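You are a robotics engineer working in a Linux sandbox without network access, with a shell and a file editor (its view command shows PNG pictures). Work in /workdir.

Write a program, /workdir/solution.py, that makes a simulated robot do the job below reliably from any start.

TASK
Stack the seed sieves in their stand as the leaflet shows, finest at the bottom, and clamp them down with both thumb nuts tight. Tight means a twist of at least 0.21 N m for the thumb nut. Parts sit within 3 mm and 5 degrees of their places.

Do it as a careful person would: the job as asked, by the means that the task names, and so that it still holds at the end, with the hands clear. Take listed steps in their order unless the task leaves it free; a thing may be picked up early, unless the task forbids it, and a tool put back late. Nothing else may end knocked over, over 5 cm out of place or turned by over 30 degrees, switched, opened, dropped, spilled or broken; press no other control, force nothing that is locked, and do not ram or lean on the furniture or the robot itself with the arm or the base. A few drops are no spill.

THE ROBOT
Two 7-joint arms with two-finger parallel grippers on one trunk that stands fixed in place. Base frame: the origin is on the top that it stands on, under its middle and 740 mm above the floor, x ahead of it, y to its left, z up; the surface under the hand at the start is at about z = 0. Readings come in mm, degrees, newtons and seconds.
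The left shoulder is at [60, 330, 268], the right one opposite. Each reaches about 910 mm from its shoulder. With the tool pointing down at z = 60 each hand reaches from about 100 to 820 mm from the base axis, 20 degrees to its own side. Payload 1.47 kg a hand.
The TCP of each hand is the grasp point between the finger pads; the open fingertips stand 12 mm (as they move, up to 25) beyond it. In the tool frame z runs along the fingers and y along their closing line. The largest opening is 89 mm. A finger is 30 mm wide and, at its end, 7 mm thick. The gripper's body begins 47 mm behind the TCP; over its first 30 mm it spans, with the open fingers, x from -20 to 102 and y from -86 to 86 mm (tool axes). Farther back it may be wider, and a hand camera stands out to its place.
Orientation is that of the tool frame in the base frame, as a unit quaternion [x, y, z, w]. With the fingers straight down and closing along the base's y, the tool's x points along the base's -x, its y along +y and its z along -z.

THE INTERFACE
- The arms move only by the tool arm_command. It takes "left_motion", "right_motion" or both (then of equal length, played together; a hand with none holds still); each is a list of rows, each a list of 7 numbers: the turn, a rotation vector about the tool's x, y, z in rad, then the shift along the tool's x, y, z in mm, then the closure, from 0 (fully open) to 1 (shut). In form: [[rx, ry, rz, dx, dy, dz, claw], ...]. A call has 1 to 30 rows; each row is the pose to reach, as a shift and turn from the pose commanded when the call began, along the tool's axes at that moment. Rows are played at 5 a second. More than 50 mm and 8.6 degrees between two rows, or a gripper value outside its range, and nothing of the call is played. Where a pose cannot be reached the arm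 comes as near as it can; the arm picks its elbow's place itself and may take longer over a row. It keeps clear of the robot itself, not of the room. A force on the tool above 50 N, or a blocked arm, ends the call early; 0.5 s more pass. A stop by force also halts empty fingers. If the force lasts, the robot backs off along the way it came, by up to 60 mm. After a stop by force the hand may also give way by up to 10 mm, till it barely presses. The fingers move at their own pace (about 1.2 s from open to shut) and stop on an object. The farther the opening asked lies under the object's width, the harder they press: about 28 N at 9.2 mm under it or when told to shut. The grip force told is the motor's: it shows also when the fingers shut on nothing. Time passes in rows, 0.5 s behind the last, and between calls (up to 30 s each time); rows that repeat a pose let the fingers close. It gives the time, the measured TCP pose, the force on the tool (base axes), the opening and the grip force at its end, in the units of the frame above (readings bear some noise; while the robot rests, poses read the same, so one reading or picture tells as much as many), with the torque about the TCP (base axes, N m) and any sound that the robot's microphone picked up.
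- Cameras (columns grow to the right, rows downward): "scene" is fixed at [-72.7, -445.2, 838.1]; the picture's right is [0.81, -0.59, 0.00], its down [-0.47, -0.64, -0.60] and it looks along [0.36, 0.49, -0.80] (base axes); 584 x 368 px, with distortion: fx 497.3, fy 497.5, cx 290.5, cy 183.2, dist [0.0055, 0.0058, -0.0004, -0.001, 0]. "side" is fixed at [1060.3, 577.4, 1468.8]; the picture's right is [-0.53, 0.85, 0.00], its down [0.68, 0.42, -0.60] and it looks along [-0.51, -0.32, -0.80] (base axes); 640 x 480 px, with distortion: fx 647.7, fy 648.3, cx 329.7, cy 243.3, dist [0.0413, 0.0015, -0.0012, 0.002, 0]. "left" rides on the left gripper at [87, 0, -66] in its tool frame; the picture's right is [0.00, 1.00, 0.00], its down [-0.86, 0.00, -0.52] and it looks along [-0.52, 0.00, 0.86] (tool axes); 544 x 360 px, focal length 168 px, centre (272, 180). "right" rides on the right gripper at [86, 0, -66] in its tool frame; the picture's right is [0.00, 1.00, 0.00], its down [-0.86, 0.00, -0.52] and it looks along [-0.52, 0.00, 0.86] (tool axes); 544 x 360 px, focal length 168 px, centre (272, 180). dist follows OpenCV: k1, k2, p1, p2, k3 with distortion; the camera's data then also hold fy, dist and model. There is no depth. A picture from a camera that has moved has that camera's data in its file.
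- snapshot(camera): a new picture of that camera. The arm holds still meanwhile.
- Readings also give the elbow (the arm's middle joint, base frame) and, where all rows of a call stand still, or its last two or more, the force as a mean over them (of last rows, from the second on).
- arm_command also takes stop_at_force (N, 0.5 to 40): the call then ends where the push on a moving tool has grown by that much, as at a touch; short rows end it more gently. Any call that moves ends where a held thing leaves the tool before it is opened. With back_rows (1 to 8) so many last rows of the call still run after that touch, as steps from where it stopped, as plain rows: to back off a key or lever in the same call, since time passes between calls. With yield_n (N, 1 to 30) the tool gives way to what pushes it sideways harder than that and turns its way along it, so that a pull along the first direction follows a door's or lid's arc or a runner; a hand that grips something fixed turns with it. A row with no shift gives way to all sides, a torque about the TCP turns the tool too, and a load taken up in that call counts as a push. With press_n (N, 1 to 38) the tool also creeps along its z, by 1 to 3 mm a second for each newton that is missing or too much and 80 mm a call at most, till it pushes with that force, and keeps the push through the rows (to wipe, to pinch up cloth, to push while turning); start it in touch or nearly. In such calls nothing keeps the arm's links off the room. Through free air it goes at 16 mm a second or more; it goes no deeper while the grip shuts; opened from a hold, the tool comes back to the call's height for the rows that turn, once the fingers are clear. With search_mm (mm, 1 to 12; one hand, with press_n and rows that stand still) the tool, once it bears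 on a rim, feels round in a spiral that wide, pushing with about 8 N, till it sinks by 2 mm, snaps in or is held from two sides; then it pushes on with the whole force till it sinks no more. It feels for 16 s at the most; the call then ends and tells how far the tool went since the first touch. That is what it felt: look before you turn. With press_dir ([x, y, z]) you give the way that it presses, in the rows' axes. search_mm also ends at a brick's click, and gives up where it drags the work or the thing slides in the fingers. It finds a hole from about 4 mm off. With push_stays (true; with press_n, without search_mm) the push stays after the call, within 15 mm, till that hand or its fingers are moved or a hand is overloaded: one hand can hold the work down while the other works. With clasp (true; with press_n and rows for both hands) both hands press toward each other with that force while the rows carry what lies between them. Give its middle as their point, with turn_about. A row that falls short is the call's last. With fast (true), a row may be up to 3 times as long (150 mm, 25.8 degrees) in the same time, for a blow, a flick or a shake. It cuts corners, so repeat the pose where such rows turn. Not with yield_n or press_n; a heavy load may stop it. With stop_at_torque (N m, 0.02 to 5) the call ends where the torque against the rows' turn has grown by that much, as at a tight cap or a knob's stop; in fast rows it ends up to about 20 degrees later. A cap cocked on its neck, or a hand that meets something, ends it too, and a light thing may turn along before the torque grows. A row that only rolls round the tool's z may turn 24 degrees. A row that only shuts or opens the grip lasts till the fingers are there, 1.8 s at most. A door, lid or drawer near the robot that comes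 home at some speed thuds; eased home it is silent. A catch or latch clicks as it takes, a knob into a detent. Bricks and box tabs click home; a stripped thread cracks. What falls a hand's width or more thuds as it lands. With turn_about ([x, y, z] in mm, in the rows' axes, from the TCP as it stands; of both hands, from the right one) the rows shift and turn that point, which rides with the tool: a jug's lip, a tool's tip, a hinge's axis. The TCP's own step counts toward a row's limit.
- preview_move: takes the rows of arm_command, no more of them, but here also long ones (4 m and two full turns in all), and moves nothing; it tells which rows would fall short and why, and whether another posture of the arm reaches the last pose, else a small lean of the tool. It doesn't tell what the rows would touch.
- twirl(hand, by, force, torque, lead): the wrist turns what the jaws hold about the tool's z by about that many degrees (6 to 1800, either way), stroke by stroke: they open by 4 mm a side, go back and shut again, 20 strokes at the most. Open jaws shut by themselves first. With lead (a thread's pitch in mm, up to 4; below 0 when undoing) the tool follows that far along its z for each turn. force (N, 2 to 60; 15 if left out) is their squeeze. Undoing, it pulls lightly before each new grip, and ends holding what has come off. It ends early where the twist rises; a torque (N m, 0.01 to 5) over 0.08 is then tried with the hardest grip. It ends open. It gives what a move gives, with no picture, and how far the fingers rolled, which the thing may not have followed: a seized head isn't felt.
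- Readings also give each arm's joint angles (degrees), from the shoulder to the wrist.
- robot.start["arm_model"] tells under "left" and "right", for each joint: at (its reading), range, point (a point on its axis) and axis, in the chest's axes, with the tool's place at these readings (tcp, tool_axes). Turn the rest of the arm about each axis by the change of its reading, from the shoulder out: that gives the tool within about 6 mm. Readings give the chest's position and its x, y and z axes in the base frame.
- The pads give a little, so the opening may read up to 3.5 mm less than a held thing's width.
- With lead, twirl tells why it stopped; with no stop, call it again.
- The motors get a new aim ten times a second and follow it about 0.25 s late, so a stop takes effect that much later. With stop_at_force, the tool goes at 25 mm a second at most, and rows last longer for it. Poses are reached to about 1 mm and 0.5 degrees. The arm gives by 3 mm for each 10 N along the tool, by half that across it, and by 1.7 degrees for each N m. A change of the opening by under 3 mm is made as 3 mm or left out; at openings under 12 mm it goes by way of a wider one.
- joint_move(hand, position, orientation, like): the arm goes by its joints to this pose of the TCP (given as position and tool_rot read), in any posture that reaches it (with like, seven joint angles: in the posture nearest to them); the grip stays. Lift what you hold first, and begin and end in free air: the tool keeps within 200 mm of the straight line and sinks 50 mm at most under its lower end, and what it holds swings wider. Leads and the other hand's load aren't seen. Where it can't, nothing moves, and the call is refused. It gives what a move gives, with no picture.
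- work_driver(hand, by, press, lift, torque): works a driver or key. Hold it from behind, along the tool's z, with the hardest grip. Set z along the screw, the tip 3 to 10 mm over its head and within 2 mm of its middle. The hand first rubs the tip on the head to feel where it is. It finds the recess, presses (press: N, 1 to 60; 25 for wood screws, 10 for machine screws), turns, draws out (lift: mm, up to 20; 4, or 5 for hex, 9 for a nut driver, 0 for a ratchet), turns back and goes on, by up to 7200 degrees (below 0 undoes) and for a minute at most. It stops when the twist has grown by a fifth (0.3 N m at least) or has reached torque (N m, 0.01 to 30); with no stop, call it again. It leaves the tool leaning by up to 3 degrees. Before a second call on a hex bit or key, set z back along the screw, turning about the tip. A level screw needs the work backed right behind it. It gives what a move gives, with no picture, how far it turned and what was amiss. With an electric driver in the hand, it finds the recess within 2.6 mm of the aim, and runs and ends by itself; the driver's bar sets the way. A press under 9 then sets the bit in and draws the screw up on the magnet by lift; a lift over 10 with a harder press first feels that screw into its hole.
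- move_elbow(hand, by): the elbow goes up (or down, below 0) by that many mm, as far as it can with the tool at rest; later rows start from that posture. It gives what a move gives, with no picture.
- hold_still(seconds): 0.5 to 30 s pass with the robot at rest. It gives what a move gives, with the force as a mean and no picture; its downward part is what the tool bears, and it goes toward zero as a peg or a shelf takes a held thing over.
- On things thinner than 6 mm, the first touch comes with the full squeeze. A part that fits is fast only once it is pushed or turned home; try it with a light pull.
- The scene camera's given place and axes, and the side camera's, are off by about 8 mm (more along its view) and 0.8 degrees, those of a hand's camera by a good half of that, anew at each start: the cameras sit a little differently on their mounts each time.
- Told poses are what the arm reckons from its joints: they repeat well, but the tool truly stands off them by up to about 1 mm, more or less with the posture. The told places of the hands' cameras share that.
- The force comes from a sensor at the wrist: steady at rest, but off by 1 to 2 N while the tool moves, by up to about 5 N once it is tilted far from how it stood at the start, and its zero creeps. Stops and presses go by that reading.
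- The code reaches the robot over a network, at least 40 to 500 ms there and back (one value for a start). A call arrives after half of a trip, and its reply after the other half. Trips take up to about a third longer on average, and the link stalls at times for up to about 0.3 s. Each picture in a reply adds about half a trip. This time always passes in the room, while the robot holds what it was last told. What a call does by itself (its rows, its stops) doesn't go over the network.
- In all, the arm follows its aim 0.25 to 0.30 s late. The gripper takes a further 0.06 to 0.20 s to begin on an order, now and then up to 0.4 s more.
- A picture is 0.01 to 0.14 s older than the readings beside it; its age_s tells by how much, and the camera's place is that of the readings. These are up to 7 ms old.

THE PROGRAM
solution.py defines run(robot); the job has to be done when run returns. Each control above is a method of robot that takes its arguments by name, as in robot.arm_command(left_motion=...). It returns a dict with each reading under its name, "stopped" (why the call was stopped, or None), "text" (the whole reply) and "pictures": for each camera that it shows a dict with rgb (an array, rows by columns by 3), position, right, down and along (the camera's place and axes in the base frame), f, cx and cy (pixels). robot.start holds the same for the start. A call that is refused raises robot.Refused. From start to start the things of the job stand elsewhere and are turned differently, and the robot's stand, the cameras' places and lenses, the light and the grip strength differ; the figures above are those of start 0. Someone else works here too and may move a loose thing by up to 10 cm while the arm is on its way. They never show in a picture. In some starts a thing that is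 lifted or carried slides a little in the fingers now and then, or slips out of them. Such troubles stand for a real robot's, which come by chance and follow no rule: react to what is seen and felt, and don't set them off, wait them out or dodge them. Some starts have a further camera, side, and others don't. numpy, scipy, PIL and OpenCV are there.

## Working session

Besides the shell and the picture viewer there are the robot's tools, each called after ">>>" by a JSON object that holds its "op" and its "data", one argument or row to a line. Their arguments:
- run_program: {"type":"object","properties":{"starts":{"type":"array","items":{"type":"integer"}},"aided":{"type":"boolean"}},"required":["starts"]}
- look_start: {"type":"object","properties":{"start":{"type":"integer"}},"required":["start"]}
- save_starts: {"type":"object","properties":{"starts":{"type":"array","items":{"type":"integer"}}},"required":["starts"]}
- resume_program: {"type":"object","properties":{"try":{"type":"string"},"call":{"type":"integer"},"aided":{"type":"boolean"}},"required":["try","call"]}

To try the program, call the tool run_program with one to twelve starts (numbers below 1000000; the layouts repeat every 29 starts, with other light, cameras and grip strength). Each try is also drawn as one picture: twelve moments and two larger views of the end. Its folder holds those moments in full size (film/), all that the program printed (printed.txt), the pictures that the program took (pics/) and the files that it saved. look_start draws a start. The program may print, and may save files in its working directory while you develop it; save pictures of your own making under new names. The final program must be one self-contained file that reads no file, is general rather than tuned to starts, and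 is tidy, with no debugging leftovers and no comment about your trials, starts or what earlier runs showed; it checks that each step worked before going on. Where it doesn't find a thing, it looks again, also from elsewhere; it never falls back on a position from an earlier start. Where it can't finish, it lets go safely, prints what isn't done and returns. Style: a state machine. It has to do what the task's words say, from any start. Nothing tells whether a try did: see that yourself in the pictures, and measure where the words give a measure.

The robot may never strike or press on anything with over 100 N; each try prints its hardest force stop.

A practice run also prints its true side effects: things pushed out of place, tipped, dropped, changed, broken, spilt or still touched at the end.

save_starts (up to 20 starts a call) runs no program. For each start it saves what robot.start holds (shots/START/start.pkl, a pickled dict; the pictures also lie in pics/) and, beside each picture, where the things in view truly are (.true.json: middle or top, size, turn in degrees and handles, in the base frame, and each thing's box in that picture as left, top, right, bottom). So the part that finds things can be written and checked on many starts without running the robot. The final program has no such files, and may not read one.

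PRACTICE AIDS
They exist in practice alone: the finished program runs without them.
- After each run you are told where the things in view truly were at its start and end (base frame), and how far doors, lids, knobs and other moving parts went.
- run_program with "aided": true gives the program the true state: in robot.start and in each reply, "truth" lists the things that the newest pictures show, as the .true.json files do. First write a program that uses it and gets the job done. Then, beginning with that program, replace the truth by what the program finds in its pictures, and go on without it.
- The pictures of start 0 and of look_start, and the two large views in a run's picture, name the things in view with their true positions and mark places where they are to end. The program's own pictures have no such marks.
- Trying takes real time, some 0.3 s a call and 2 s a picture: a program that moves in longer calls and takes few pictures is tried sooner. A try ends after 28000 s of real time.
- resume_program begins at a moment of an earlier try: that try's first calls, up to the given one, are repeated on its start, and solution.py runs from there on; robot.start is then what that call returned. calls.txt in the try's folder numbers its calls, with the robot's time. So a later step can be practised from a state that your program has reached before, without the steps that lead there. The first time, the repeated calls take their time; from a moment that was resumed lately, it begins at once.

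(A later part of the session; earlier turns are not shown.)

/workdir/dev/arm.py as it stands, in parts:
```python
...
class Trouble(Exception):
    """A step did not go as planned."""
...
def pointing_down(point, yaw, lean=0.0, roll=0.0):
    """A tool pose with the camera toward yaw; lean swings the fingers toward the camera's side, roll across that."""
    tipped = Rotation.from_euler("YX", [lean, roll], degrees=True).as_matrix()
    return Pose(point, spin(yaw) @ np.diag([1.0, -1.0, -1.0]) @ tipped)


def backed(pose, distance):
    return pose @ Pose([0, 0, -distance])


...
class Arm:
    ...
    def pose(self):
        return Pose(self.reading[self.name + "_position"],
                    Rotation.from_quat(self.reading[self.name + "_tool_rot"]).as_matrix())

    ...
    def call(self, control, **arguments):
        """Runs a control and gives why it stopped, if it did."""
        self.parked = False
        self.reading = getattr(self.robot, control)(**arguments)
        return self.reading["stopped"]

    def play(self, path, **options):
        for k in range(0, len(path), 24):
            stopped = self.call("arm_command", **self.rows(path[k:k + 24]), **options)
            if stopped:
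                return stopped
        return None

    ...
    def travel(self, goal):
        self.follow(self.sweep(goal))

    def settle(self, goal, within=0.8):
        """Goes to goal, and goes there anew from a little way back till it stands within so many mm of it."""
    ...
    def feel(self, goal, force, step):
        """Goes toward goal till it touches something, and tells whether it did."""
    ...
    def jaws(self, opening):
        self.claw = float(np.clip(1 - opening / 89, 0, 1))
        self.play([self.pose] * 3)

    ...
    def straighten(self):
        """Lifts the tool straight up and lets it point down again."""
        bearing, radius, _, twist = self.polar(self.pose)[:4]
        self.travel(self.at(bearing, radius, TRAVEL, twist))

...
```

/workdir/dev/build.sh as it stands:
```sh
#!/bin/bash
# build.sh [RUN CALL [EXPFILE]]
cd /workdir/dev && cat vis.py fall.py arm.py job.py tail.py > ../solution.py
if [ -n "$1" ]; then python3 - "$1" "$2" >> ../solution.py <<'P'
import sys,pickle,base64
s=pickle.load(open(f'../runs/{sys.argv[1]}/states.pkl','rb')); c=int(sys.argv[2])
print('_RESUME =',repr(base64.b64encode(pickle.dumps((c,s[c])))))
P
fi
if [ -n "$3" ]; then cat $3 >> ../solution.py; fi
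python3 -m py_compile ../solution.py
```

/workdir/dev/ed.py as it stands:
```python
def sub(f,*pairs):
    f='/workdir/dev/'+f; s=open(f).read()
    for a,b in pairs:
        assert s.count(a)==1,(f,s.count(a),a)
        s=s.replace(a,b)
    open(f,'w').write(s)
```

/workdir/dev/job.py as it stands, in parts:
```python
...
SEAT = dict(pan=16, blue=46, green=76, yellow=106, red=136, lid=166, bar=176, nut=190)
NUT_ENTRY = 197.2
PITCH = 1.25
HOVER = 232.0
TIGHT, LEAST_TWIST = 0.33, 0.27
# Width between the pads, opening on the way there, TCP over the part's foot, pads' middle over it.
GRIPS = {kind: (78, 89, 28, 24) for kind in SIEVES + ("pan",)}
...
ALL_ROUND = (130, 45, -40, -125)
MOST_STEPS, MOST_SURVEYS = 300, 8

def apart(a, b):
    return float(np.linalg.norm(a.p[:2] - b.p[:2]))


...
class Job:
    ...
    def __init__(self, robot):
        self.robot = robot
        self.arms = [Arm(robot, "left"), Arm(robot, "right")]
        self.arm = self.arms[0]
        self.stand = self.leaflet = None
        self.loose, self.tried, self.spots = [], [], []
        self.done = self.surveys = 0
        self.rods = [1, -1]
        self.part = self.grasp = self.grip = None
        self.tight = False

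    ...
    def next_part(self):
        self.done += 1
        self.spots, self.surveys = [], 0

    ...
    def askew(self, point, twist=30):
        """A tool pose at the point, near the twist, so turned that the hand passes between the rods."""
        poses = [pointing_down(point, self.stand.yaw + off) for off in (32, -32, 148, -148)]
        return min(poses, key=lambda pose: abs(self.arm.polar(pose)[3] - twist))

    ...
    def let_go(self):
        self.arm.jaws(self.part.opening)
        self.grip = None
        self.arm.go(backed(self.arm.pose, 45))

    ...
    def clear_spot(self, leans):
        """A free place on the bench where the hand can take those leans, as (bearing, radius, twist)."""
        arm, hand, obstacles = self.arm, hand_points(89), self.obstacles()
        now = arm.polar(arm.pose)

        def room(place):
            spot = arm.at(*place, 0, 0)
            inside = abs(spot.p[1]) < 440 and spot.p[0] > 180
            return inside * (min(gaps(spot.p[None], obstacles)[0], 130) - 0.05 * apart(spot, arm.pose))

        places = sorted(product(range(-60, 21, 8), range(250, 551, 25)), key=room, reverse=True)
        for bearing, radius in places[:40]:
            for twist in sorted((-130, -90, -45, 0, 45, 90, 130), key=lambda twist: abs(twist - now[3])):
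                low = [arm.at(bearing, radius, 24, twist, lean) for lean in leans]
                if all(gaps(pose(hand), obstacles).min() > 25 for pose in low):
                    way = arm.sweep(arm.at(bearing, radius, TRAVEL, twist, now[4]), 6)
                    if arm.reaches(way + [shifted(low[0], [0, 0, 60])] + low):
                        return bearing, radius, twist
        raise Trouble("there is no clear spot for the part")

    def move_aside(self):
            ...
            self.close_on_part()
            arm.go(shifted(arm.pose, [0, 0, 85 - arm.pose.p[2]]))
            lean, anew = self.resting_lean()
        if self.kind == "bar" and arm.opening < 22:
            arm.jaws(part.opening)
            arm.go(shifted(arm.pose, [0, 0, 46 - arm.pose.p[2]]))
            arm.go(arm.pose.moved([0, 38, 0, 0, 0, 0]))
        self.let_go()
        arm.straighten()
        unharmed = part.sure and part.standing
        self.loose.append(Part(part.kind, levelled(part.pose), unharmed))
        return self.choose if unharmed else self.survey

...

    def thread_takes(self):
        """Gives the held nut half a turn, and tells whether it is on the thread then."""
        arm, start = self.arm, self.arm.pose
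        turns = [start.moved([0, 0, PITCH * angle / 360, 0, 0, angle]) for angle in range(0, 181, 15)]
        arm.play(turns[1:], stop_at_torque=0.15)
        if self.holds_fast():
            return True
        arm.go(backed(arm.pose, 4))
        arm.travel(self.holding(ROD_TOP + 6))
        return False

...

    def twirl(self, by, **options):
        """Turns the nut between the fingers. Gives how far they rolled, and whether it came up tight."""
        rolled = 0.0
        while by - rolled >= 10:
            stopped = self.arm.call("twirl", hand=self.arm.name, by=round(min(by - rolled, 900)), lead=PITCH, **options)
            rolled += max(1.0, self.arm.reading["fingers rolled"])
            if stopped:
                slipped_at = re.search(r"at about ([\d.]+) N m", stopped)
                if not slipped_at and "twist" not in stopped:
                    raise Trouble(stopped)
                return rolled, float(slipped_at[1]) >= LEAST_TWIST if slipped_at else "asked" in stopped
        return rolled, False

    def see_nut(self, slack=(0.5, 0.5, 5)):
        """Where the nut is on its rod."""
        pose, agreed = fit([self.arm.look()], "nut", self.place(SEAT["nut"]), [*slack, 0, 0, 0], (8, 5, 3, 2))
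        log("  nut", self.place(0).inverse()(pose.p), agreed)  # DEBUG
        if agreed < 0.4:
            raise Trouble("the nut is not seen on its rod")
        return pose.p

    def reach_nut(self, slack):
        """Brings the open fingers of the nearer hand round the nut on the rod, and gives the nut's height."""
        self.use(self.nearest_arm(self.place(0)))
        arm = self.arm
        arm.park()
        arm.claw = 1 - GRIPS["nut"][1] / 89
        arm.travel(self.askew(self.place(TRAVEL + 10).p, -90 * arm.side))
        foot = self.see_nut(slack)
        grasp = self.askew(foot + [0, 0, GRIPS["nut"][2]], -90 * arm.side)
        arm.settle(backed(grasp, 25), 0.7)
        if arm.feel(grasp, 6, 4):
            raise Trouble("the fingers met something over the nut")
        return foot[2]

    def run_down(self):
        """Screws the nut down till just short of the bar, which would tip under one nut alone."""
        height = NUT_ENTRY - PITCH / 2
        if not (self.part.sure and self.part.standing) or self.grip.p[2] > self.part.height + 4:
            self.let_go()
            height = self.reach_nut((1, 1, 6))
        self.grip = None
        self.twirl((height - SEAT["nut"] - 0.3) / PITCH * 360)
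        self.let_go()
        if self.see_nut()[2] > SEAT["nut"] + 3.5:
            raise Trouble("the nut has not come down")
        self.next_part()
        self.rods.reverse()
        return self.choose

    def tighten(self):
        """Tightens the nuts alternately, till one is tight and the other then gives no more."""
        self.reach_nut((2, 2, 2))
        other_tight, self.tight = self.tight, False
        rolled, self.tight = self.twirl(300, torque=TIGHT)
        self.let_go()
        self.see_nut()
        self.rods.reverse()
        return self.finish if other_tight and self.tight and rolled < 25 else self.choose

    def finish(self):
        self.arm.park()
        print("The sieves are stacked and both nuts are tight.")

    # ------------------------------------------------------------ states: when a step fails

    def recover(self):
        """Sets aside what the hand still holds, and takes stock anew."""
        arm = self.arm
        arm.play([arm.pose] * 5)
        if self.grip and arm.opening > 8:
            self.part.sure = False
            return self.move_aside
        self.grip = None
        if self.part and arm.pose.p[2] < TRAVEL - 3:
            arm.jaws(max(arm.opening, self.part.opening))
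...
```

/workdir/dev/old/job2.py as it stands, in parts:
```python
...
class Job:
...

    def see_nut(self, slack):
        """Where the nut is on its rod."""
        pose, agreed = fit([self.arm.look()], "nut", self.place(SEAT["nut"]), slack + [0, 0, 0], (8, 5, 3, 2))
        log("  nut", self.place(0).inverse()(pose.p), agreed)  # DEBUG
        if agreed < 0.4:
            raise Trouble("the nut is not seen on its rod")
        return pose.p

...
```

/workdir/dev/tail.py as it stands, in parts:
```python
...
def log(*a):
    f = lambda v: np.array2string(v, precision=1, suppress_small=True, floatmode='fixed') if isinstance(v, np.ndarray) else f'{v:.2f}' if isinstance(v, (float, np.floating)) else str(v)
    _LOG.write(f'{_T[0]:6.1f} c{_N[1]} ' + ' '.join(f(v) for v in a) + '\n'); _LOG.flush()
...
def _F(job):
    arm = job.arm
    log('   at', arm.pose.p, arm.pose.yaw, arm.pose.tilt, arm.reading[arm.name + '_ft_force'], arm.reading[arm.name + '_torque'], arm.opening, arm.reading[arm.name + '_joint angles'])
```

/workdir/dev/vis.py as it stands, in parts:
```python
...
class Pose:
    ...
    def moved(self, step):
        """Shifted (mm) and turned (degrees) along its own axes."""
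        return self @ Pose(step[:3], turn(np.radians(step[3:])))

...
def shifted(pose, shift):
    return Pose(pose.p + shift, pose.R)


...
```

>>> {"op": "resume_program", "data": {
  "try": "030_start32",
  "call": 292,
  "aided": true
}}

```text
start 32: the program ran to its end; ended at 1179 s after 171 calls; force stops 0; side effects: none; picture: runs/033_start32/film.png
truly, at the start (base frame, mm): catch pan middle [220.0, -173.0, 18.0], turned -81.0 degrees; blue seed sieve middle [290.0, 356.0, 18.0], turned -2.0 degrees; green seed sieve middle [517.0, -107.0, 18.0], turned 88.0 degrees; yellow seed sieve middle [539.0, 47.0, 18.0], turned -118.0 degrees; red seed sieve middle [347.0, -154.0, 18.0], turned -15.0 degrees; sieve lid middle [207.0, 193.0, 18.0], turned 57.0 degrees; clamp bar middle [204.0, -17.0, 7.0], turned 102.0 degrees; thumb nut middle [443.0, -265.0, 12.0], turned 162.0 degrees; thumb nut middle [525.0, 213.0, 12.0], turned 62.0 degrees; sieve stand middle [370.0, 0.0, 100.0], turned -90.0 degrees; seed sieve leaflet middle [717.0, 27.0, 133.0], turned -92.0 degrees
truly, at the end (base frame, mm): catch pan middle [371.0, 0.0, 34.0], turned -95.0 degrees; blue seed sieve middle [371.0, -1.0, 64.0], turned -37.0 degrees; green seed sieve middle [371.0, 0.0, 94.0], turned 90.0 degrees; yellow seed sieve middle [371.0, -1.0, 123.0], turned -117.0 degrees; red seed sieve middle [371.0, -2.0, 153.0], turned -11.0 degrees; sieve lid middle [371.0, -2.0, 183.0], turned 67.0 degrees; clamp bar middle [370.0, 0.0, 182.0], turned 90.0 degrees; thumb nut middle [370.0, -57.0, 201.0], turned 136.0 degrees; thumb nut middle [370.0, 57.0, 201.0], turned 131.0 degrees
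END 9 1178
```

```bash
cd /workdir/dev; grep -v "snap\|  nut" ../runs/033_start32/log.txt | sed 's/\.0//g' | cut -c1-260; cat > exp_u.py <<'E'
def _truth(job):
    r = job.robot.r.snapshot(camera=job.arm.name); p = job.arm.pose.p
    n = min([t for t in r['truth'] if 'nut' in t['name']], key=lambda t: np.linalg.norm(t['centre'] - p))
    return n['centre'], n['yaw'], [(t['centre'][:2], t['yaw'], t['tilt']) for t in r['truth'] if 'bar' in t['name']]
def _EXP(job):
    arm = job.arm; _F(job); log(_truth(job))
    for n in range(6):
        job.twirl(300); _F(job); log(_truth(job))
    job.let_go()
E
./build.sh 030_start29 404 exp_u.py
```

```text
 808.8 c297    ! twirl fingers rolled: 300 | strokes: 3
 808.8 c297 NUT 0 right (300, False) ([370, -57, 202], 62, [([370, 0], 90, 0)]) ([370, -57, 201], 138, [([371, -1], 90, 0)])
 846.2 c306    ! twirl fingers rolled: 194 | strokes: 3 | stopped: the twist at the wrist rose to the torque asked for
 846.2 c306 NUT 1 left (194, True) ([370, 57, 202], -18, [([371, -1], 90, 0)]) ([370, 57, 201], 131, [([370, 0], 90, 0)])
 880 c315    ! twirl fingers rolled: 1 | strokes: 2 | stopped: the twist at the wrist rose to the torque asked for
 880 c315 NUT 2 right (1, True) ([370, -57, 201], 138, [([370, 0], 90, 0)]) ([370, -57, 201], 138, [([370, 0], 90, 0)])
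 911.9 c324    ! twirl fingers rolled: 1 | strokes: 2 | stopped: the twist at the wrist rose to the torque asked for
 911.9 c324 NUT 3 left (1, True) ([370, 57, 201], 131, [([370, 0], 90, 0)]) ([370, 57, 201], 131, [([370, 0], 90, 0)])
 958.4 c348 probe 0.31<137> 0.28<137> 0.26<137> 0.17<137> 0.20<137> 0.18<137> 0.11<137> 09<137> 05<137> 0.20<137> 0.28<137> 0.20<136> 0.18<136> 0.25<136> 0.18<136>
1002.2 c372 probe 0.24<131> 0.31<131> 0.27<131> 0.23<131> 0.23<131> 0.16<131> 0.14<131> 0.12<131> 06<131> 04<131> 0.27<131> 0.32<131> 0.29<131> 0.22<131> 0.19<131>
1035.2 c381    ! twirl fingers rolled: 1 | strokes: 2 | stopped: the twist at the wrist rose to the torque asked for
1035.2 c381 NUT 4 right (1, True) ([370, -57, 201], 136, [([370, 0], 90, 0)]) ([370, -57, 201], 136, [([370, 0], 90, 0)])
1069.3 c391    ! twirl fingers rolled: 1 | strokes: 2 | stopped: the twist at the wrist rose to the torque asked for
1069.3 c391 NUT 5 left (1, True) ([370, 57, 201], 131, [([370, 0], 90, 0)]) ([370, 57, 201], 131, [([370, 0], 90, 0)])
1137.4 c403    ! twirl fingers rolled: 300 | strokes: 6
1137.4 c403 NUT 6 right (300, False) ([370, -57, 201], 136, [([370, 0], 90, 0)]) ([370, -57, 201], 136, [([370, 0], 90, 0)])
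1170.3 c413    ! twirl fingers rolled: 1 | strokes: 2 | stopped: the twist at the wrist rose to the torque asked for
1170.3 c413 NUT 7 left (1, True) ([370, 57, 201], 131, [([370, 0], 90, 0)]) ([370, 57, 201], 131, [([370, 0], 90, 0)])
```

>>> {"op": "resume_program", "data": {
  "try": "030_start29",
  "call": 404,
  "aided": true
}}

```text
start 29: the program ran to its end; ended at 900 s after 15 calls; force stops 0; side effects: none; picture: runs/034_start29/film.png
truly, at the start (base frame, mm): catch pan middle [223.0, -302.0, 18.0], turned 163.0 degrees; blue seed sieve middle [220.0, 357.0, 18.0], turned -31.0 degrees; green seed sieve middle [411.0, -99.0, 18.0], turned -44.0 degrees; yellow seed sieve middle [446.0, 312.0, 18.0], turned 69.0 degrees; red seed sieve middle [272.0, -130.0, 18.0], turned -56.0 degrees; sieve lid middle [143.0, 189.0, 18.0], turned 20.0 degrees; clamp bar middle [381.0, 50.0, 7.0], turned -84.0 degrees; thumb nut middle [55.0, -126.0, 12.0], turned 141.0 degrees; thumb nut middle [359.0, 356.0, 12.0], turned -163.0 degrees; sieve stand middle [270.0, 50.0, 100.0], turned -90.0 degrees; seed sieve leaflet middle [604.0, 22.0, 133.0], turned -94.0 degrees
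truly, at the end (base frame, mm): catch pan middle [270.0, 53.0, 34.0], turned -122.0 degrees; blue seed sieve middle [270.0, 53.0, 64.0], turned -42.0 degrees; green seed sieve middle [270.0, 53.0, 94.0], turned 12.0 degrees; yellow seed sieve middle [270.0, 53.0, 124.0], turned 40.0 degrees; red seed sieve middle [270.0, 54.0, 154.0], turned -6.0 degrees; sieve lid middle [270.0, 53.0, 183.0], turned 81.0 degrees; clamp bar middle [269.0, 53.0, 183.0], turned -90.0 degrees; thumb nut middle [269.0, -4.0, 202.0], turned -44.0 degrees; thumb nut middle [270.0, 110.0, 202.0], turned 101.0 degrees; sieve stand middle [269.0, 53.0, 100.0], turned -90.0 degrees; seed sieve leaflet middle [604.0, 22.0, 133.0], turned -94.0 degrees
END 8 900
```

```bash
cd /workdir/dev; grep -v "snap\|  nut" ../runs/034_start29/log.txt | sed 's/\.0//g' | cut -c1-200
```

```text
   0 c404    at [269.8 106.7 225.7] -122.51 0.11 [-4.5, 0.5, 1.2] [-02, -06, -01] 31.30 [36.3, -33, 9, 146.9, 5.5, 65.8, -80.9]
   0 c404 ([270, 107, 208], 100, [([270, 50], -90, 0)])
 757.8 c405    ! twirl fingers rolled: 300 | strokes: 3
 757.8 c405    at [270.2 107.3 225.2] 117.33 0.11 [0.2, -0.4, 0.1] [03, -02, 0] 47.20 [103.5, -49.2, -45.6, 144.7, -33.8, 77, -164.3]
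 757.8 c405 ([270, 107, 207], 160, [([270, 50], -90, 0)])
 786.4 c406    ! twirl fingers rolled: 300 | strokes: 3
 786.4 c406    at [270.1 107.6 224] 1772 0.62 [-0.3, -0.4, 0] [04, -0.1, 01] 47.20 [94.1, -42.7, -39.4, 145.3, -26.9, 72.8, -111.1]
 786.4 c406 ([270, 108, 206], -140, [([270, 51], -90, 0)])
 816.1 c407    ! twirl fingers rolled: 300 | strokes: 4
 816.1 c407    at [270.1 108 223] -122.87 0.97 [0.2, -0.2, 0.3] [01, -02, 0] 47.20 [85.7, -38.8, -33.6, 145.8, -21, 70, -56.9]
 816.1 c407 ([270, 108, 205], -79, [([270, 52], -90, 0)])
 836.4 c408    ! twirl fingers rolled: 300 | strokes: 3
 836.4 c408    at [270.4 108.2 222.5] 116.91 0.72 [0.2, 0.1, 0.4] [-04, -03, 0] 47.20 [104.4, -49.4, -46.6, 144.6, -34.2, 77.4, -164.4]
 836.4 c408 ([270, 109, 204], -19, [([269, 52], -91, 0)])
 865.2 c409    ! twirl fingers rolled: 300 | strokes: 3
 865.2 c409    at [270.3 108.7 221.1] 176.57 1.45 [0, 0, -0.2] [-03, -05, 0] 47.20 [95.1, -42.4, -40.3, 145.2, -27.4, 73.2, -111.2]
 865.2 c409 ([270, 109, 203], 41, [([270, 52], -90, 0)])
 896.5 c410    ! twirl fingers rolled: 300 | strokes: 4
 896.5 c410    at [269.6 109.1 219.4] -123.55 1.53 [0.2, -0.1, -0.1] [0, -01, 0] 47.20 [88.7, -39.2, -35.6, 145.8, -23.3, 71, -55.4]
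 896.5 c410 ([270, 110, 202], 101, [([269, 53], -90, 0)])
```

```bash
cd /workdir/dev; python3 - <<'E'
from ed import sub
sub('job.py',
('TIGHT, LEAST_TWIST = 0.33, 0.27','TIGHT, LEAST_TWIST, HARDEST_GRIP = 0.29, 0.26, 60'),
('MOST_STEPS, MOST_SURVEYS = 300, 8','MOST_STEPS, MOST_SURVEYS, MOST_ROUNDS = 300, 8, 14'),
('self.done = self.surveys = 0','self.done = self.surveys = self.rounds = 0'),
('''        rolled = 0.0
        while by - rolled >= 10:
            stopped = self.arm.call("twirl", hand=self.arm.name, by=round(min(by - rolled, 900)), lead=PITCH, **options)
            rolled += max(1.0, self.arm.reading["fingers rolled"])
            if stopped:
''','''        arm, rolled, start = self.arm, 0.0, self.arm.pose.p
        while by - rolled >= 10:
            if rolled:
                arm.claw = 1 - GRIPS["nut"][1] / 89
                arm.settle(pointing_down(start - [0, 0, PITCH * rolled / 360], arm.pose.yaw), 0.6)
            stopped = arm.call("twirl", hand=arm.name, by=round(min(by - rolled, 450)), lead=PITCH, **options)
            rolled += max(1.0, arm.reading["fingers rolled"])
            if stopped:
'''),
('''        """Turns the nut between the fingers. Gives how far they rolled, and whether it came up tight."""
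''','''        """Turns the nut between the fingers. Gives how far they rolled, and whether it came up tight.

        The hand is set over the rod anew now and then, so that it does not wander and drag the stand along.
        """
'''),
('def see_nut(self, slack=(0.5, 0.5, 5)):','def see_nut(self, slack):'),
('if self.see_nut()[2] > SEAT["nut"] + 3.5:','if self.see_nut((0.5, 0.5, 5))[2] > SEAT["nut"] + 3.5:'),
('''        self.reach_nut((2, 2, 2))
        other_tight, self.tight = self.tight, False
        rolled, self.tight = self.twirl(300, torque=TIGHT)
        self.let_go()
        self.see_nut()
''','''        self.rounds += 1
        if self.rounds > MOST_ROUNDS:
            return self.give_up
        self.reach_nut((2, 2, 2))
        other_tight, self.tight = self.tight, False
        rolled, self.tight = self.twirl(300, torque=TIGHT, force=HARDEST_GRIP)
        self.let_go()
        self.see_nut((2, 2, 2))
'''),
('''            inside = abs(spot.p[1]) < 440 and spot.p[0] > 180
            return inside * (''','''            fit_for_use = abs(spot.p[1]) < 440 and spot.p[0] > 180 and all(apart(spot, bad) > 60 for bad in self.tried)
            return fit_for_use * ('''),
('range(250, 551, 25)','range(300, 551, 25)'),
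('''                        return bearing, radius, twist
''','''                        self.tried.append(low[0])
                        return bearing, radius, twist
'''),
('''        arm.straighten()
        unharmed =''','''        arm.straighten()
        self.tried = []
        unharmed ='''),
)
E
./build.sh 030_start29 404
```

```text
(no output)
```

>>> {"op": "resume_program", "data": {
  "try": "030_start29",
  "call": 404,
  "aided": true
}}

```text
start 29: the program ran to its end; ended at 1012 s after 45 calls; force stops 0; side effects: none; picture: runs/035_start29/film.png
truly, at the start (base frame, mm): catch pan middle [223.0, -302.0, 18.0], turned 163.0 degrees; blue seed sieve middle [220.0, 357.0, 18.0], turned -31.0 degrees; green seed sieve middle [411.0, -99.0, 18.0], turned -44.0 degrees; yellow seed sieve middle [446.0, 312.0, 18.0], turned 69.0 degrees; red seed sieve middle [272.0, -130.0, 18.0], turned -56.0 degrees; sieve lid middle [143.0, 189.0, 18.0], turned 20.0 degrees; clamp bar middle [381.0, 50.0, 7.0], turned -84.0 degrees; thumb nut middle [55.0, -126.0, 12.0], turned 141.0 degrees; thumb nut middle [359.0, 356.0, 12.0], turned -163.0 degrees; sieve stand middle [270.0, 50.0, 100.0], turned -90.0 degrees; seed sieve leaflet middle [604.0, 22.0, 133.0], turned -94.0 degrees
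truly, at the end (base frame, mm): catch pan middle [271.0, 53.0, 34.0], turned -121.0 degrees; blue seed sieve middle [271.0, 53.0, 64.0], turned -41.0 degrees; green seed sieve middle [271.0, 53.0, 94.0], turned 12.0 degrees; yellow seed sieve middle [271.0, 53.0, 124.0], turned 41.0 degrees; red seed sieve middle [271.0, 54.0, 153.0], turned -5.0 degrees; sieve lid middle [271.0, 53.0, 183.0], turned 82.0 degrees; clamp bar middle [270.0, 53.0, 182.0], turned -90.0 degrees; thumb nut middle [270.0, -4.0, 201.0], turned 34.0 degrees; thumb nut middle [270.0, 110.0, 201.0], turned -80.0 degrees
The sieves are stacked and both nuts are tight.
END 9 1011
```

```bash
cd /workdir/dev; grep -v "== choose" ../runs/035_start29/log.txt | sed 's/\.0//g' | cut -c1-130; cat ../runs/035_start29/calls.txt | tail -n +405 | awk '{printf "%s ", substr($4,1,5)}' | head -c 600
```

```text
   0 c404 == run_down nut
 769 c405    ! twirl fingers rolled: 450 | strokes: 4
 810.5 c407    ! twirl fingers rolled: 450 | strokes: 4
 848.5 c412    ! twirl fingers rolled: 450 | strokes: 4
 889.9 c414    ! twirl fingers rolled: 450 | strokes: 4
 892.9 c417    snap 109 truth [270, 110, 202] y101 t0 
 892.9 c417   nut [ -1  -1.3 192.4] 0.61
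 897.9 c419 == tighten 
 903.2 c421    snap 110 
 903.2 c421   nut [ -3   0.8 188.9] 0.91
 936.6 c424    ! twirl fingers rolled: 262 | strokes: 4 | stopped: the twist at the wrist rose to the torque asked for
 939.8 c427    snap 111 
 939.8 c427   nut [ -3.3   0.1 188] 10
 944.1 c429 == tighten 
 947.6 c431    snap 112 
 947.6 c431   nut [ -3.5  -0.8 189.2] 0.82
 972.8 c434    ! twirl fingers rolled: 172 | strokes: 3 | stopped: the twist at the wrist rose to the torque asked for
 975.9 c437    snap 113 
 975.9 c437   nut [ -2.9  -0.4 189.7] 0.96
 980.3 c439 == tighten 
 986.4 c441    snap 114 
 986.4 c441   nut [ -3.4   0.6 188.8] 0.93
1004.6 c444    ! twirl fingers rolled: 1 | strokes: 2 | stopped: the twist at the wrist rose to the torque asked for
1007.8 c447    snap 115 
1007.8 c447   nut [ -3.1   0.7 188.5] 0.91
1007.8 c447 == finish 
twirl arm_c twirl arm_c arm_c arm_c arm_c twirl arm_c twirl arm_c arm_c snaps arm_c joint arm_c snaps arm_c arm_c twirl arm_c arm_c snaps arm_c joint arm_c snaps arm_c arm_c twirl arm_c arm_c snaps arm_c joint arm_c snaps arm_c arm_c twirl arm_c arm_c snaps arm_c joint 
```

```bash
cd /workdir/dev; cat > exp_u.py <<'E'
def _truth(job):
    r = job.robot.r.snapshot(camera=job.arm.name); p = job.arm.pose.p
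    n = min([t for t in r['truth'] if 'nut' in t['name']], key=lambda t: np.linalg.norm(t['centre'] - p))
    return n['centre'], n['yaw']
def _S(job, tag):
    a = job.arm; r = a.reading
    log(tag, a.pose.p, round(a.pose.yaw), round(a.pose.tilt, 1), np.array(r[a.name + '_ft_force']), np.array(r[a.name + '_joint angles'])[[0, 6]], _truth(job))
def _EXP(job):
    arm = job.arm; _S(job, 'start'); p = arm.pose.p; k = 0
    for n in range(6):
        arm.jaws(46)
        z = p - [0, 0, PITCH * k / 360]
        arm.settle(pointing_down(z, -122.5 + 90), 0.6); arm.settle(pointing_down(z, -122.5 + 150), 0.6); _S(job, 'back ')
        arm.jaws(30); _S(job, 'shut ')
        s = arm.pose
        arm.play([s.moved([0, 0, PITCH * a / 360, 0, 0, a]) for a in range(15, 151, 15)]); k += 150; _S(job, 'round')
    job.let_go()
E
./build.sh 030_start29 404 exp_u.py
```

```text
(no output)
```

>>> {"op": "resume_program", "data": {
  "try": "030_start29",
  "call": 404,
  "aided": true
}}

```text
start 29: the program ran to its end; ended at 837 s after 58 calls; force stops 0; side effects: none; picture: runs/036_start29/film.png
truly, at the start (base frame, mm): catch pan middle [223.0, -302.0, 18.0], turned 163.0 degrees; blue seed sieve middle [220.0, 357.0, 18.0], turned -31.0 degrees; green seed sieve middle [411.0, -99.0, 18.0], turned -44.0 degrees; yellow seed sieve middle [446.0, 312.0, 18.0], turned 69.0 degrees; red seed sieve middle [272.0, -130.0, 18.0], turned -56.0 degrees; sieve lid middle [143.0, 189.0, 18.0], turned 20.0 degrees; clamp bar middle [381.0, 50.0, 7.0], turned -84.0 degrees; thumb nut middle [55.0, -126.0, 12.0], turned 141.0 degrees; thumb nut middle [359.0, 356.0, 12.0], turned -163.0 degrees; sieve stand middle [270.0, 50.0, 100.0], turned -90.0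 degrees; seed sieve leaflet middle [604.0, 22.0, 133.0], turned -94.0 degrees
truly, at the end (base frame, mm): catch pan middle [270.0, 50.0, 34.0], turned -121.0 degrees; blue seed sieve middle [270.0, 50.0, 64.0], turned -42.0 degrees; green seed sieve middle [271.0, 49.0, 94.0], turned 12.0 degrees; yellow seed sieve middle [271.0, 50.0, 124.0], turned 41.0 degrees; red seed sieve middle [271.0, 50.0, 154.0], turned -5.0 degrees; sieve lid middle [270.0, 50.0, 183.0], turned 81.0 degrees; clamp bar middle [270.0, 50.0, 183.0], turned -90.0 degrees; thumb nut middle [270.0, -7.0, 202.0], turned -43.0 degrees; thumb nut middle [270.0, 107.0, 205.0], turned -80.0 degrees; sieve stand middle [270.0, 50.0, 100.0], turned -90.0 degrees; seed sieve leaflet middle [604.0, 22.0, 133.0], turned -94.0 degrees
END 8 837
```

```bash
cd /workdir/dev; grep -v "== choose" ../runs/036_start29/log.txt | sed 's/\.0//g' | cut -c1-130
```

```text
   0 c404 start [269.8 106.7 225.7] -123 0.10 [-4.5  0.5  1.2] [ 36.3 -80.9] ([270, 107, 208], 100)
 748.6 c408 back  [269.8 106.6 225.6] 28 0.10 [ 0.2 -0.3  0.1] [ 3.4 51.7] ([270, 107, 208], 100)
 751.5 c409 shut  [269.8 106.5 225.6] 28 0.20 [ 0.2 -0.5  0.1] [ 3.4 51.7] ([270, 107, 208], 100)
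 754.5 c410 round [270.4 107.1 224.9] -123 0.30 [ 3.1  1.3 -0.1] [ 36.7 -80.4] ([270, 107, 207], -50)
 762.7 c413 back  [269.8 106.9 225.2] 27 0.10 [ 0 -0.3  0.2] [ 3.7 51.6] ([270, 107, 207], -50)
 764.6 c414 shut  [269.6 106.7 224.8] 27 0.20 [ 0.1 -0.1  0.3] [ 3.7 51.6] ([270, 107, 207], -50)
 767.6 c415 round [270.3 107.1 224.4] -123 0.20 [3.5 1.5 0] [ 38.2 -79.9] ([270, 107, 207], 160)
 784.6 c423 back  [269.7 106.3 224.7] 28 0.20 [ 0.3 -0.1  0.5] [ 4 52.3] ([270, 107, 207], 160)
 787.5 c424 shut  [269.7 106.4 224.5] 28 0.20 [ 0.3 -0.2  0.6] [ 4 52.3] ([270, 107, 207], 160)
 790.5 c425 round [270.4 107.3 223.8] -123 0.30 [2.2 1.8 0.2] [ 37.2 -80.2] ([270, 107, 206], 10)
 800.6 c429 back  [269.3 106.9 223.6] 28 0.10 [ 0.2 -0.3  0.6] [ 4.5 52.3] ([270, 107, 206], 10)
 802.8 c430 shut  [269.5 106.6 223.8] 28 0.20 [ 0 -0.3  0.5] [ 4.6 52.2] ([270, 107, 206], 10)
 805.8 c431 round [270.5 107.5 223.3] -123 0.10 [3 1.7 0.3] [ 37.9 -80.2] ([270, 107, 206], -140)
 814.4 c434 back  [269.7 106.9 223.5] 28 0.10 [-0.2 -0.2  0] [ 4.6 52.4] ([270, 107, 206], -141)
 816.4 c435 shut  [269.9 106.6 223.5] 28 0.10 [ 0.2 -0.3  0.4] [ 4.6 52.4] ([270, 107, 206], -141)
 819.9 c436 round [270.3 107.1 223.3] -123 0.10 [2.6 1.5 0.2] [ 37.8 -80.2] ([270, 107, 205], 69)
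 828.3 c439 back  [269.7 107.1 223.4] 27 0.30 [ 0.4 -0.2  0] [ 4.7 52.5] ([270, 107, 205], 69)
 830.3 c440 shut  [269.8 106.9 223.5] 27 0.20 [0.1 0 0.3] [ 4.7 52.4] ([270, 107, 205], 69)
 833.3 c441 round [270 107.1 223] -122 0.30 [-0.1 -0.2  0.6] [ 37.8 -79.8] ([270, 107, 205], -80)
```

```bash
cd /workdir/dev; python3 - <<'E'
from ed import sub
s=open('job.py').read()
a=s.index('    def twirl(self'); b=s.index('    def see_nut(')
s=s[:a]+s[b:]
a=s.index('    def run_down(self'); b=s.index('    def finish(')
s=s[:a]+'''    def run_down(self):
        """Screws the nut down by half turns till just short of the bar, which would tip under one nut alone."""
        height = NUT_ENTRY - PITCH / 2
        if not (self.part.sure and self.part.standing) or self.grip.p[2] > self.part.height + 4:
            self.let_go()
            height = self.reach_nut((1, 1, 6))
        arm, self.grip = self.arm, None
        for drop in np.arange(0, height - SEAT["nut"] - PITCH / 2, PITCH / 2):
            grasp = pointing_down(self.grasp.p - [0, 0, drop], self.grasp.yaw)
            arm.jaws(NUT_CLEAR)
            arm.travel(grasp)
            arm.settle(grasp, 0.7)
            arm.jaws(0)
            if self.half_turn():
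                break
        self.let_go()
        if self.see_nut((1, 1, 5))[2] > SEAT["nut"] + 3.5:
            raise Trouble("the nut has not come down")
        self.next_part()
        self.rods.reverse()
        return self.choose

    def twist_tight(self):
        """Twirls the nut between the fingers, and tells whether the twist rose as far as it should."""
        stopped = self.arm.call("twirl", hand=self.arm.name, by=300, force=HARDEST_GRIP, torque=TIGHT, lead=PITCH)
        slipped_at = re.search(r"at about ([\\d.]+) N m", stopped or "")
        if slipped_at:
            return float(slipped_at[1]) >= LEAST_TWIST
        if stopped and "twist" not in stopped:
            raise Trouble(stopped)
        return "asked" in (stopped or "")

    def tighten(self):
        """Tightens the nuts alternately, till one is tight and the other then gives no more."""
        self.rounds += 1
        if self.rounds > MOST_ROUNDS:
            return self.give_up
        other_tight, self.tight = self.tight, False
        self.reach_nut((2, 2, 2))
        self.tight = self.twist_tight()
        gave = self.arm.reading["fingers rolled"] > 25
        self.let_go()
        self.see_nut((2, 2, 2))
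        self.rods.reverse()
        return self.finish if other_tight and self.tight and not gave else self.choose

'''+s[b:]
open('job.py','w').write(s)
sub('job.py',
('NUT_ENTRY = 197.2\n','NUT_ENTRY = 197.2\nNUT_CLEAR = 46\n'),
('''    def thread_takes(self):
        """Gives the held nut half a turn, and tells whether it is on the thread then."""
        arm, start = self.arm, self.arm.pose
        turns = [start.moved([0, 0, PITCH * angle / 360, 0, 0, angle]) for angle in range(0, 181, 15)]
        arm.play(turns[1:], stop_at_torque=0.15)
''','''    def half_turn(self):
        """Turns the held nut along its thread, and tells whether the twist stopped it."""
        turns = [self.arm.pose.moved([0, 0, PITCH * angle / 360, 0, 0, angle]) for angle in range(15, 181, 15)]
        return bool(self.arm.play(turns, stop_at_torque=0.15))

    def thread_takes(self):
        """Gives the held nut half a turn, and tells whether it is on the thread then."""
        arm = self.arm
        self.grasp = shifted(arm.pose, [0, 0, -PITCH / 2])
        self.half_turn()
'''),
('''        grasp = self.askew(foot + [0, 0, GRIPS["nut"][2]], -90 * arm.side)
        arm.settle(backed(grasp, 25), 0.7)
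        if arm.feel(grasp, 6, 4):
''','''        self.grasp = self.askew(foot + [0, 0, GRIPS["nut"][2]], -90 * arm.side)
        arm.settle(backed(self.grasp, 25), 0.7)
        if arm.feel(self.grasp, 6, 3):
'''))
E
./build.sh 030_start29 396
```

```text
(no output)
```

>>> {"op": "resume_program", "data": {
  "try": "030_start29",
  "call": 396,
  "aided": true
}}

```text
start 29: the program ran to its end; ended at 1018 s after 114 calls; force stops 0; side effects: none; picture: runs/037_start29/film.png
truly, at the start (base frame, mm): catch pan middle [223.0, -302.0, 18.0], turned 163.0 degrees; blue seed sieve middle [220.0, 357.0, 18.0], turned -31.0 degrees; green seed sieve middle [411.0, -99.0, 18.0], turned -44.0 degrees; yellow seed sieve middle [446.0, 312.0, 18.0], turned 69.0 degrees; red seed sieve middle [272.0, -130.0, 18.0], turned -56.0 degrees; sieve lid middle [143.0, 189.0, 18.0], turned 20.0 degrees; clamp bar middle [381.0, 50.0, 7.0], turned -84.0 degrees; thumb nut middle [55.0, -126.0, 12.0], turned 141.0 degrees; thumb nut middle [359.0, 356.0, 12.0], turned -163.0 degrees; sieve stand middle [270.0, 50.0, 100.0], turned -90.0 degrees; seed sieve leaflet middle [604.0, 22.0, 133.0], turned -94.0 degrees
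truly, at the end (base frame, mm): catch pan middle [270.0, 50.0, 34.0], turned -121.0 degrees; blue seed sieve middle [271.0, 50.0, 64.0], turned -42.0 degrees; green seed sieve middle [271.0, 49.0, 94.0], turned 12.0 degrees; yellow seed sieve middle [271.0, 50.0, 124.0], turned 41.0 degrees; red seed sieve middle [271.0, 50.0, 153.0], turned -5.0 degrees; sieve lid middle [270.0, 50.0, 183.0], turned 82.0 degrees; clamp bar middle [270.0, 50.0, 182.0], turned -90.0 degrees; thumb nut middle [270.0, -7.0, 201.0], turned 43.0 degrees; thumb nut middle [270.0, 107.0, 201.0], turned -80.0 degrees
The sieves are stacked and both nuts are tight.
END 9 1018
```

```bash
cd /workdir/dev; grep -v "== choose" ../runs/037_start29/log.txt | sed 's/\.0 /  /g' | cut -c1-130
```

```text
   0  c396 == seat nut
 726.2 c398    snap 108 truth [271.0, 107.0, 235.0] y-81  t0 
 726.2 c398   held [-0.3 -0.1  0.4] 0.12 0.97 31.30
 735.6 c403   seat nut True [ -0.2  -0.4 196.7] [-1.0, 0.4, -0.9]
 740.1 c405   pull True [0  0  0.0]
 741.4 c406 == run_down nut
 901.6 c473    snap 109 truth [270.0, 107.0, 202.0] y100  t0 
 901.6 c473   nut [ -0.1  -0.1 189.1] 0.95
 905.9 c475 == tighten 
 911.2 c477    snap 110 
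 911.2 c477   nut [  0.1   0.4 189.7] 0.95
 936.7 c481    ! twirl fingers rolled: 266  | strokes: 3 | stopped: the twist at the wrist rose to the torque asked for
 939.8 c484    snap 111 
 939.8 c484   nut [  0.1   0.2 189.0] 0.81
 945  c486 == tighten 
 948.5 c488    snap 112 
 948.5 c488   nut [ -0.5  -0.4 190.1] 0.84
 976.2 c493    ! twirl fingers rolled: 181  | strokes: 3 | stopped: the twist at the wrist rose to the torque asked for
 979.5 c496    snap 113 
 979.5 c496   nut [ -0.4   0.1 188.6] 0.96
 984.2 c498 == tighten 
 989.5 c500    snap 114 
 989.5 c500   nut [ -0.3  -0.1 189.1] 0.91
1011  c505    ! twirl fingers rolled: 1  | strokes: 2 | stopped: the twist at the wrist rose to the torque asked for
1014.2 c508    snap 115 
1014.2 c508   nut [ -0.1  -0  189.4] 0.95
1014.2 c508 == finish 
```

```bash
cd /workdir/dev; ./build.sh; cat > rep.py <<'E'
import sys,re,glob
for d in sorted(glob.glob(f'/workdir/runs/{sys.argv[1]}_*')):
    L=open(d+'/log.txt').read().split('\n'); tw=[]; notes=[]; st=''
    for l in L:
        l=re.sub(r'\s+',' ',l)
        m=re.search(r'== (\w+) ?(\w*)',l)
        if m:
            st=m[1]+' '+m[2]
            if m[1] in('look_again','inspect','move_aside','nudge','give_up'): notes.append(m[1][:4]+':'+m[2][:3])
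        m=re.search(r'rolled: (\d+).*strokes: \d+(.*)',l)
        if m: tw.append(m[1]+('T' if 'asked' in m[2] else 'S'+m[2][-8:-4] if 'slip' in m[2] else m[2][:40]))
        if 'MOVED' in l: notes.append('MOVED')
        if 'TROUBLE' in l: notes.append('!'+l.split(' ')[2]+('drop' if 'left the tool' in l else l[l.index('TROUBLE')+7:][:40]))
        elif ' ! arm' in l and 'left the tool' not in l: notes.append('['+l.split(' ')[2]+l[l.index('arm_command')+11:][:45]+']')
        m=re.search(r'seat (\w+) \w+ \[(.*?)\]',l)
        if m and st.startswith('seat'):
            seats=notes.append('retry:'+m[1][:3]) if last_seat==st and cnt else None
            cnt=1; last_seat=st
        if '== seat' in l: cnt=0; last_seat=st
    print(d.split('start')[-1],' '.join(tw),'|',' '.join(notes))
E
python3 rep.py 030 | cut -c1-330 | grep -v "^32\|^40"
```

```text
29 900 900 900 900 262T 157T 1T 0T | look:pan insp:pan move:pan move:blu move:lid !c439 the nut is not seen on its rod
30 900 900 900 900 262T 154T 1T | retry:pan retry:pan retry:pan retry:pan retry:pan retry:pan move:blu move:nut
31 900 900 900 900 210S0.31 207T 9T | !c49drop insp:pan !c101drop insp:pan insp:gre move:nut
33 900 900 900 900 210S0.20 253T 31T 254T 1T | 
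34 900 900 900 489 259T 300 1T 137S0.27 1T | !c49drop insp:pan !c100drop insp:pan move:lid
35 900 900 900 900 239S0.30 112S0.28 21T | move:pan look:pan insp:pan move:red
36 900 900 900 900 280T 171T 1T | retry:pan retry:pan retry:pan retry:pan retry:pan
37 900 900 900 900 280T 280T 51T 1T | move:blu retry:nut retry:nut retry:nut retry:nut retry:nut
38 900 900 900 900 220S0.27 188T 1T | look:gre insp:gre move:nut
39 900 900 900 900 225T 170T 1T | look:yel insp:yel move:nut
```

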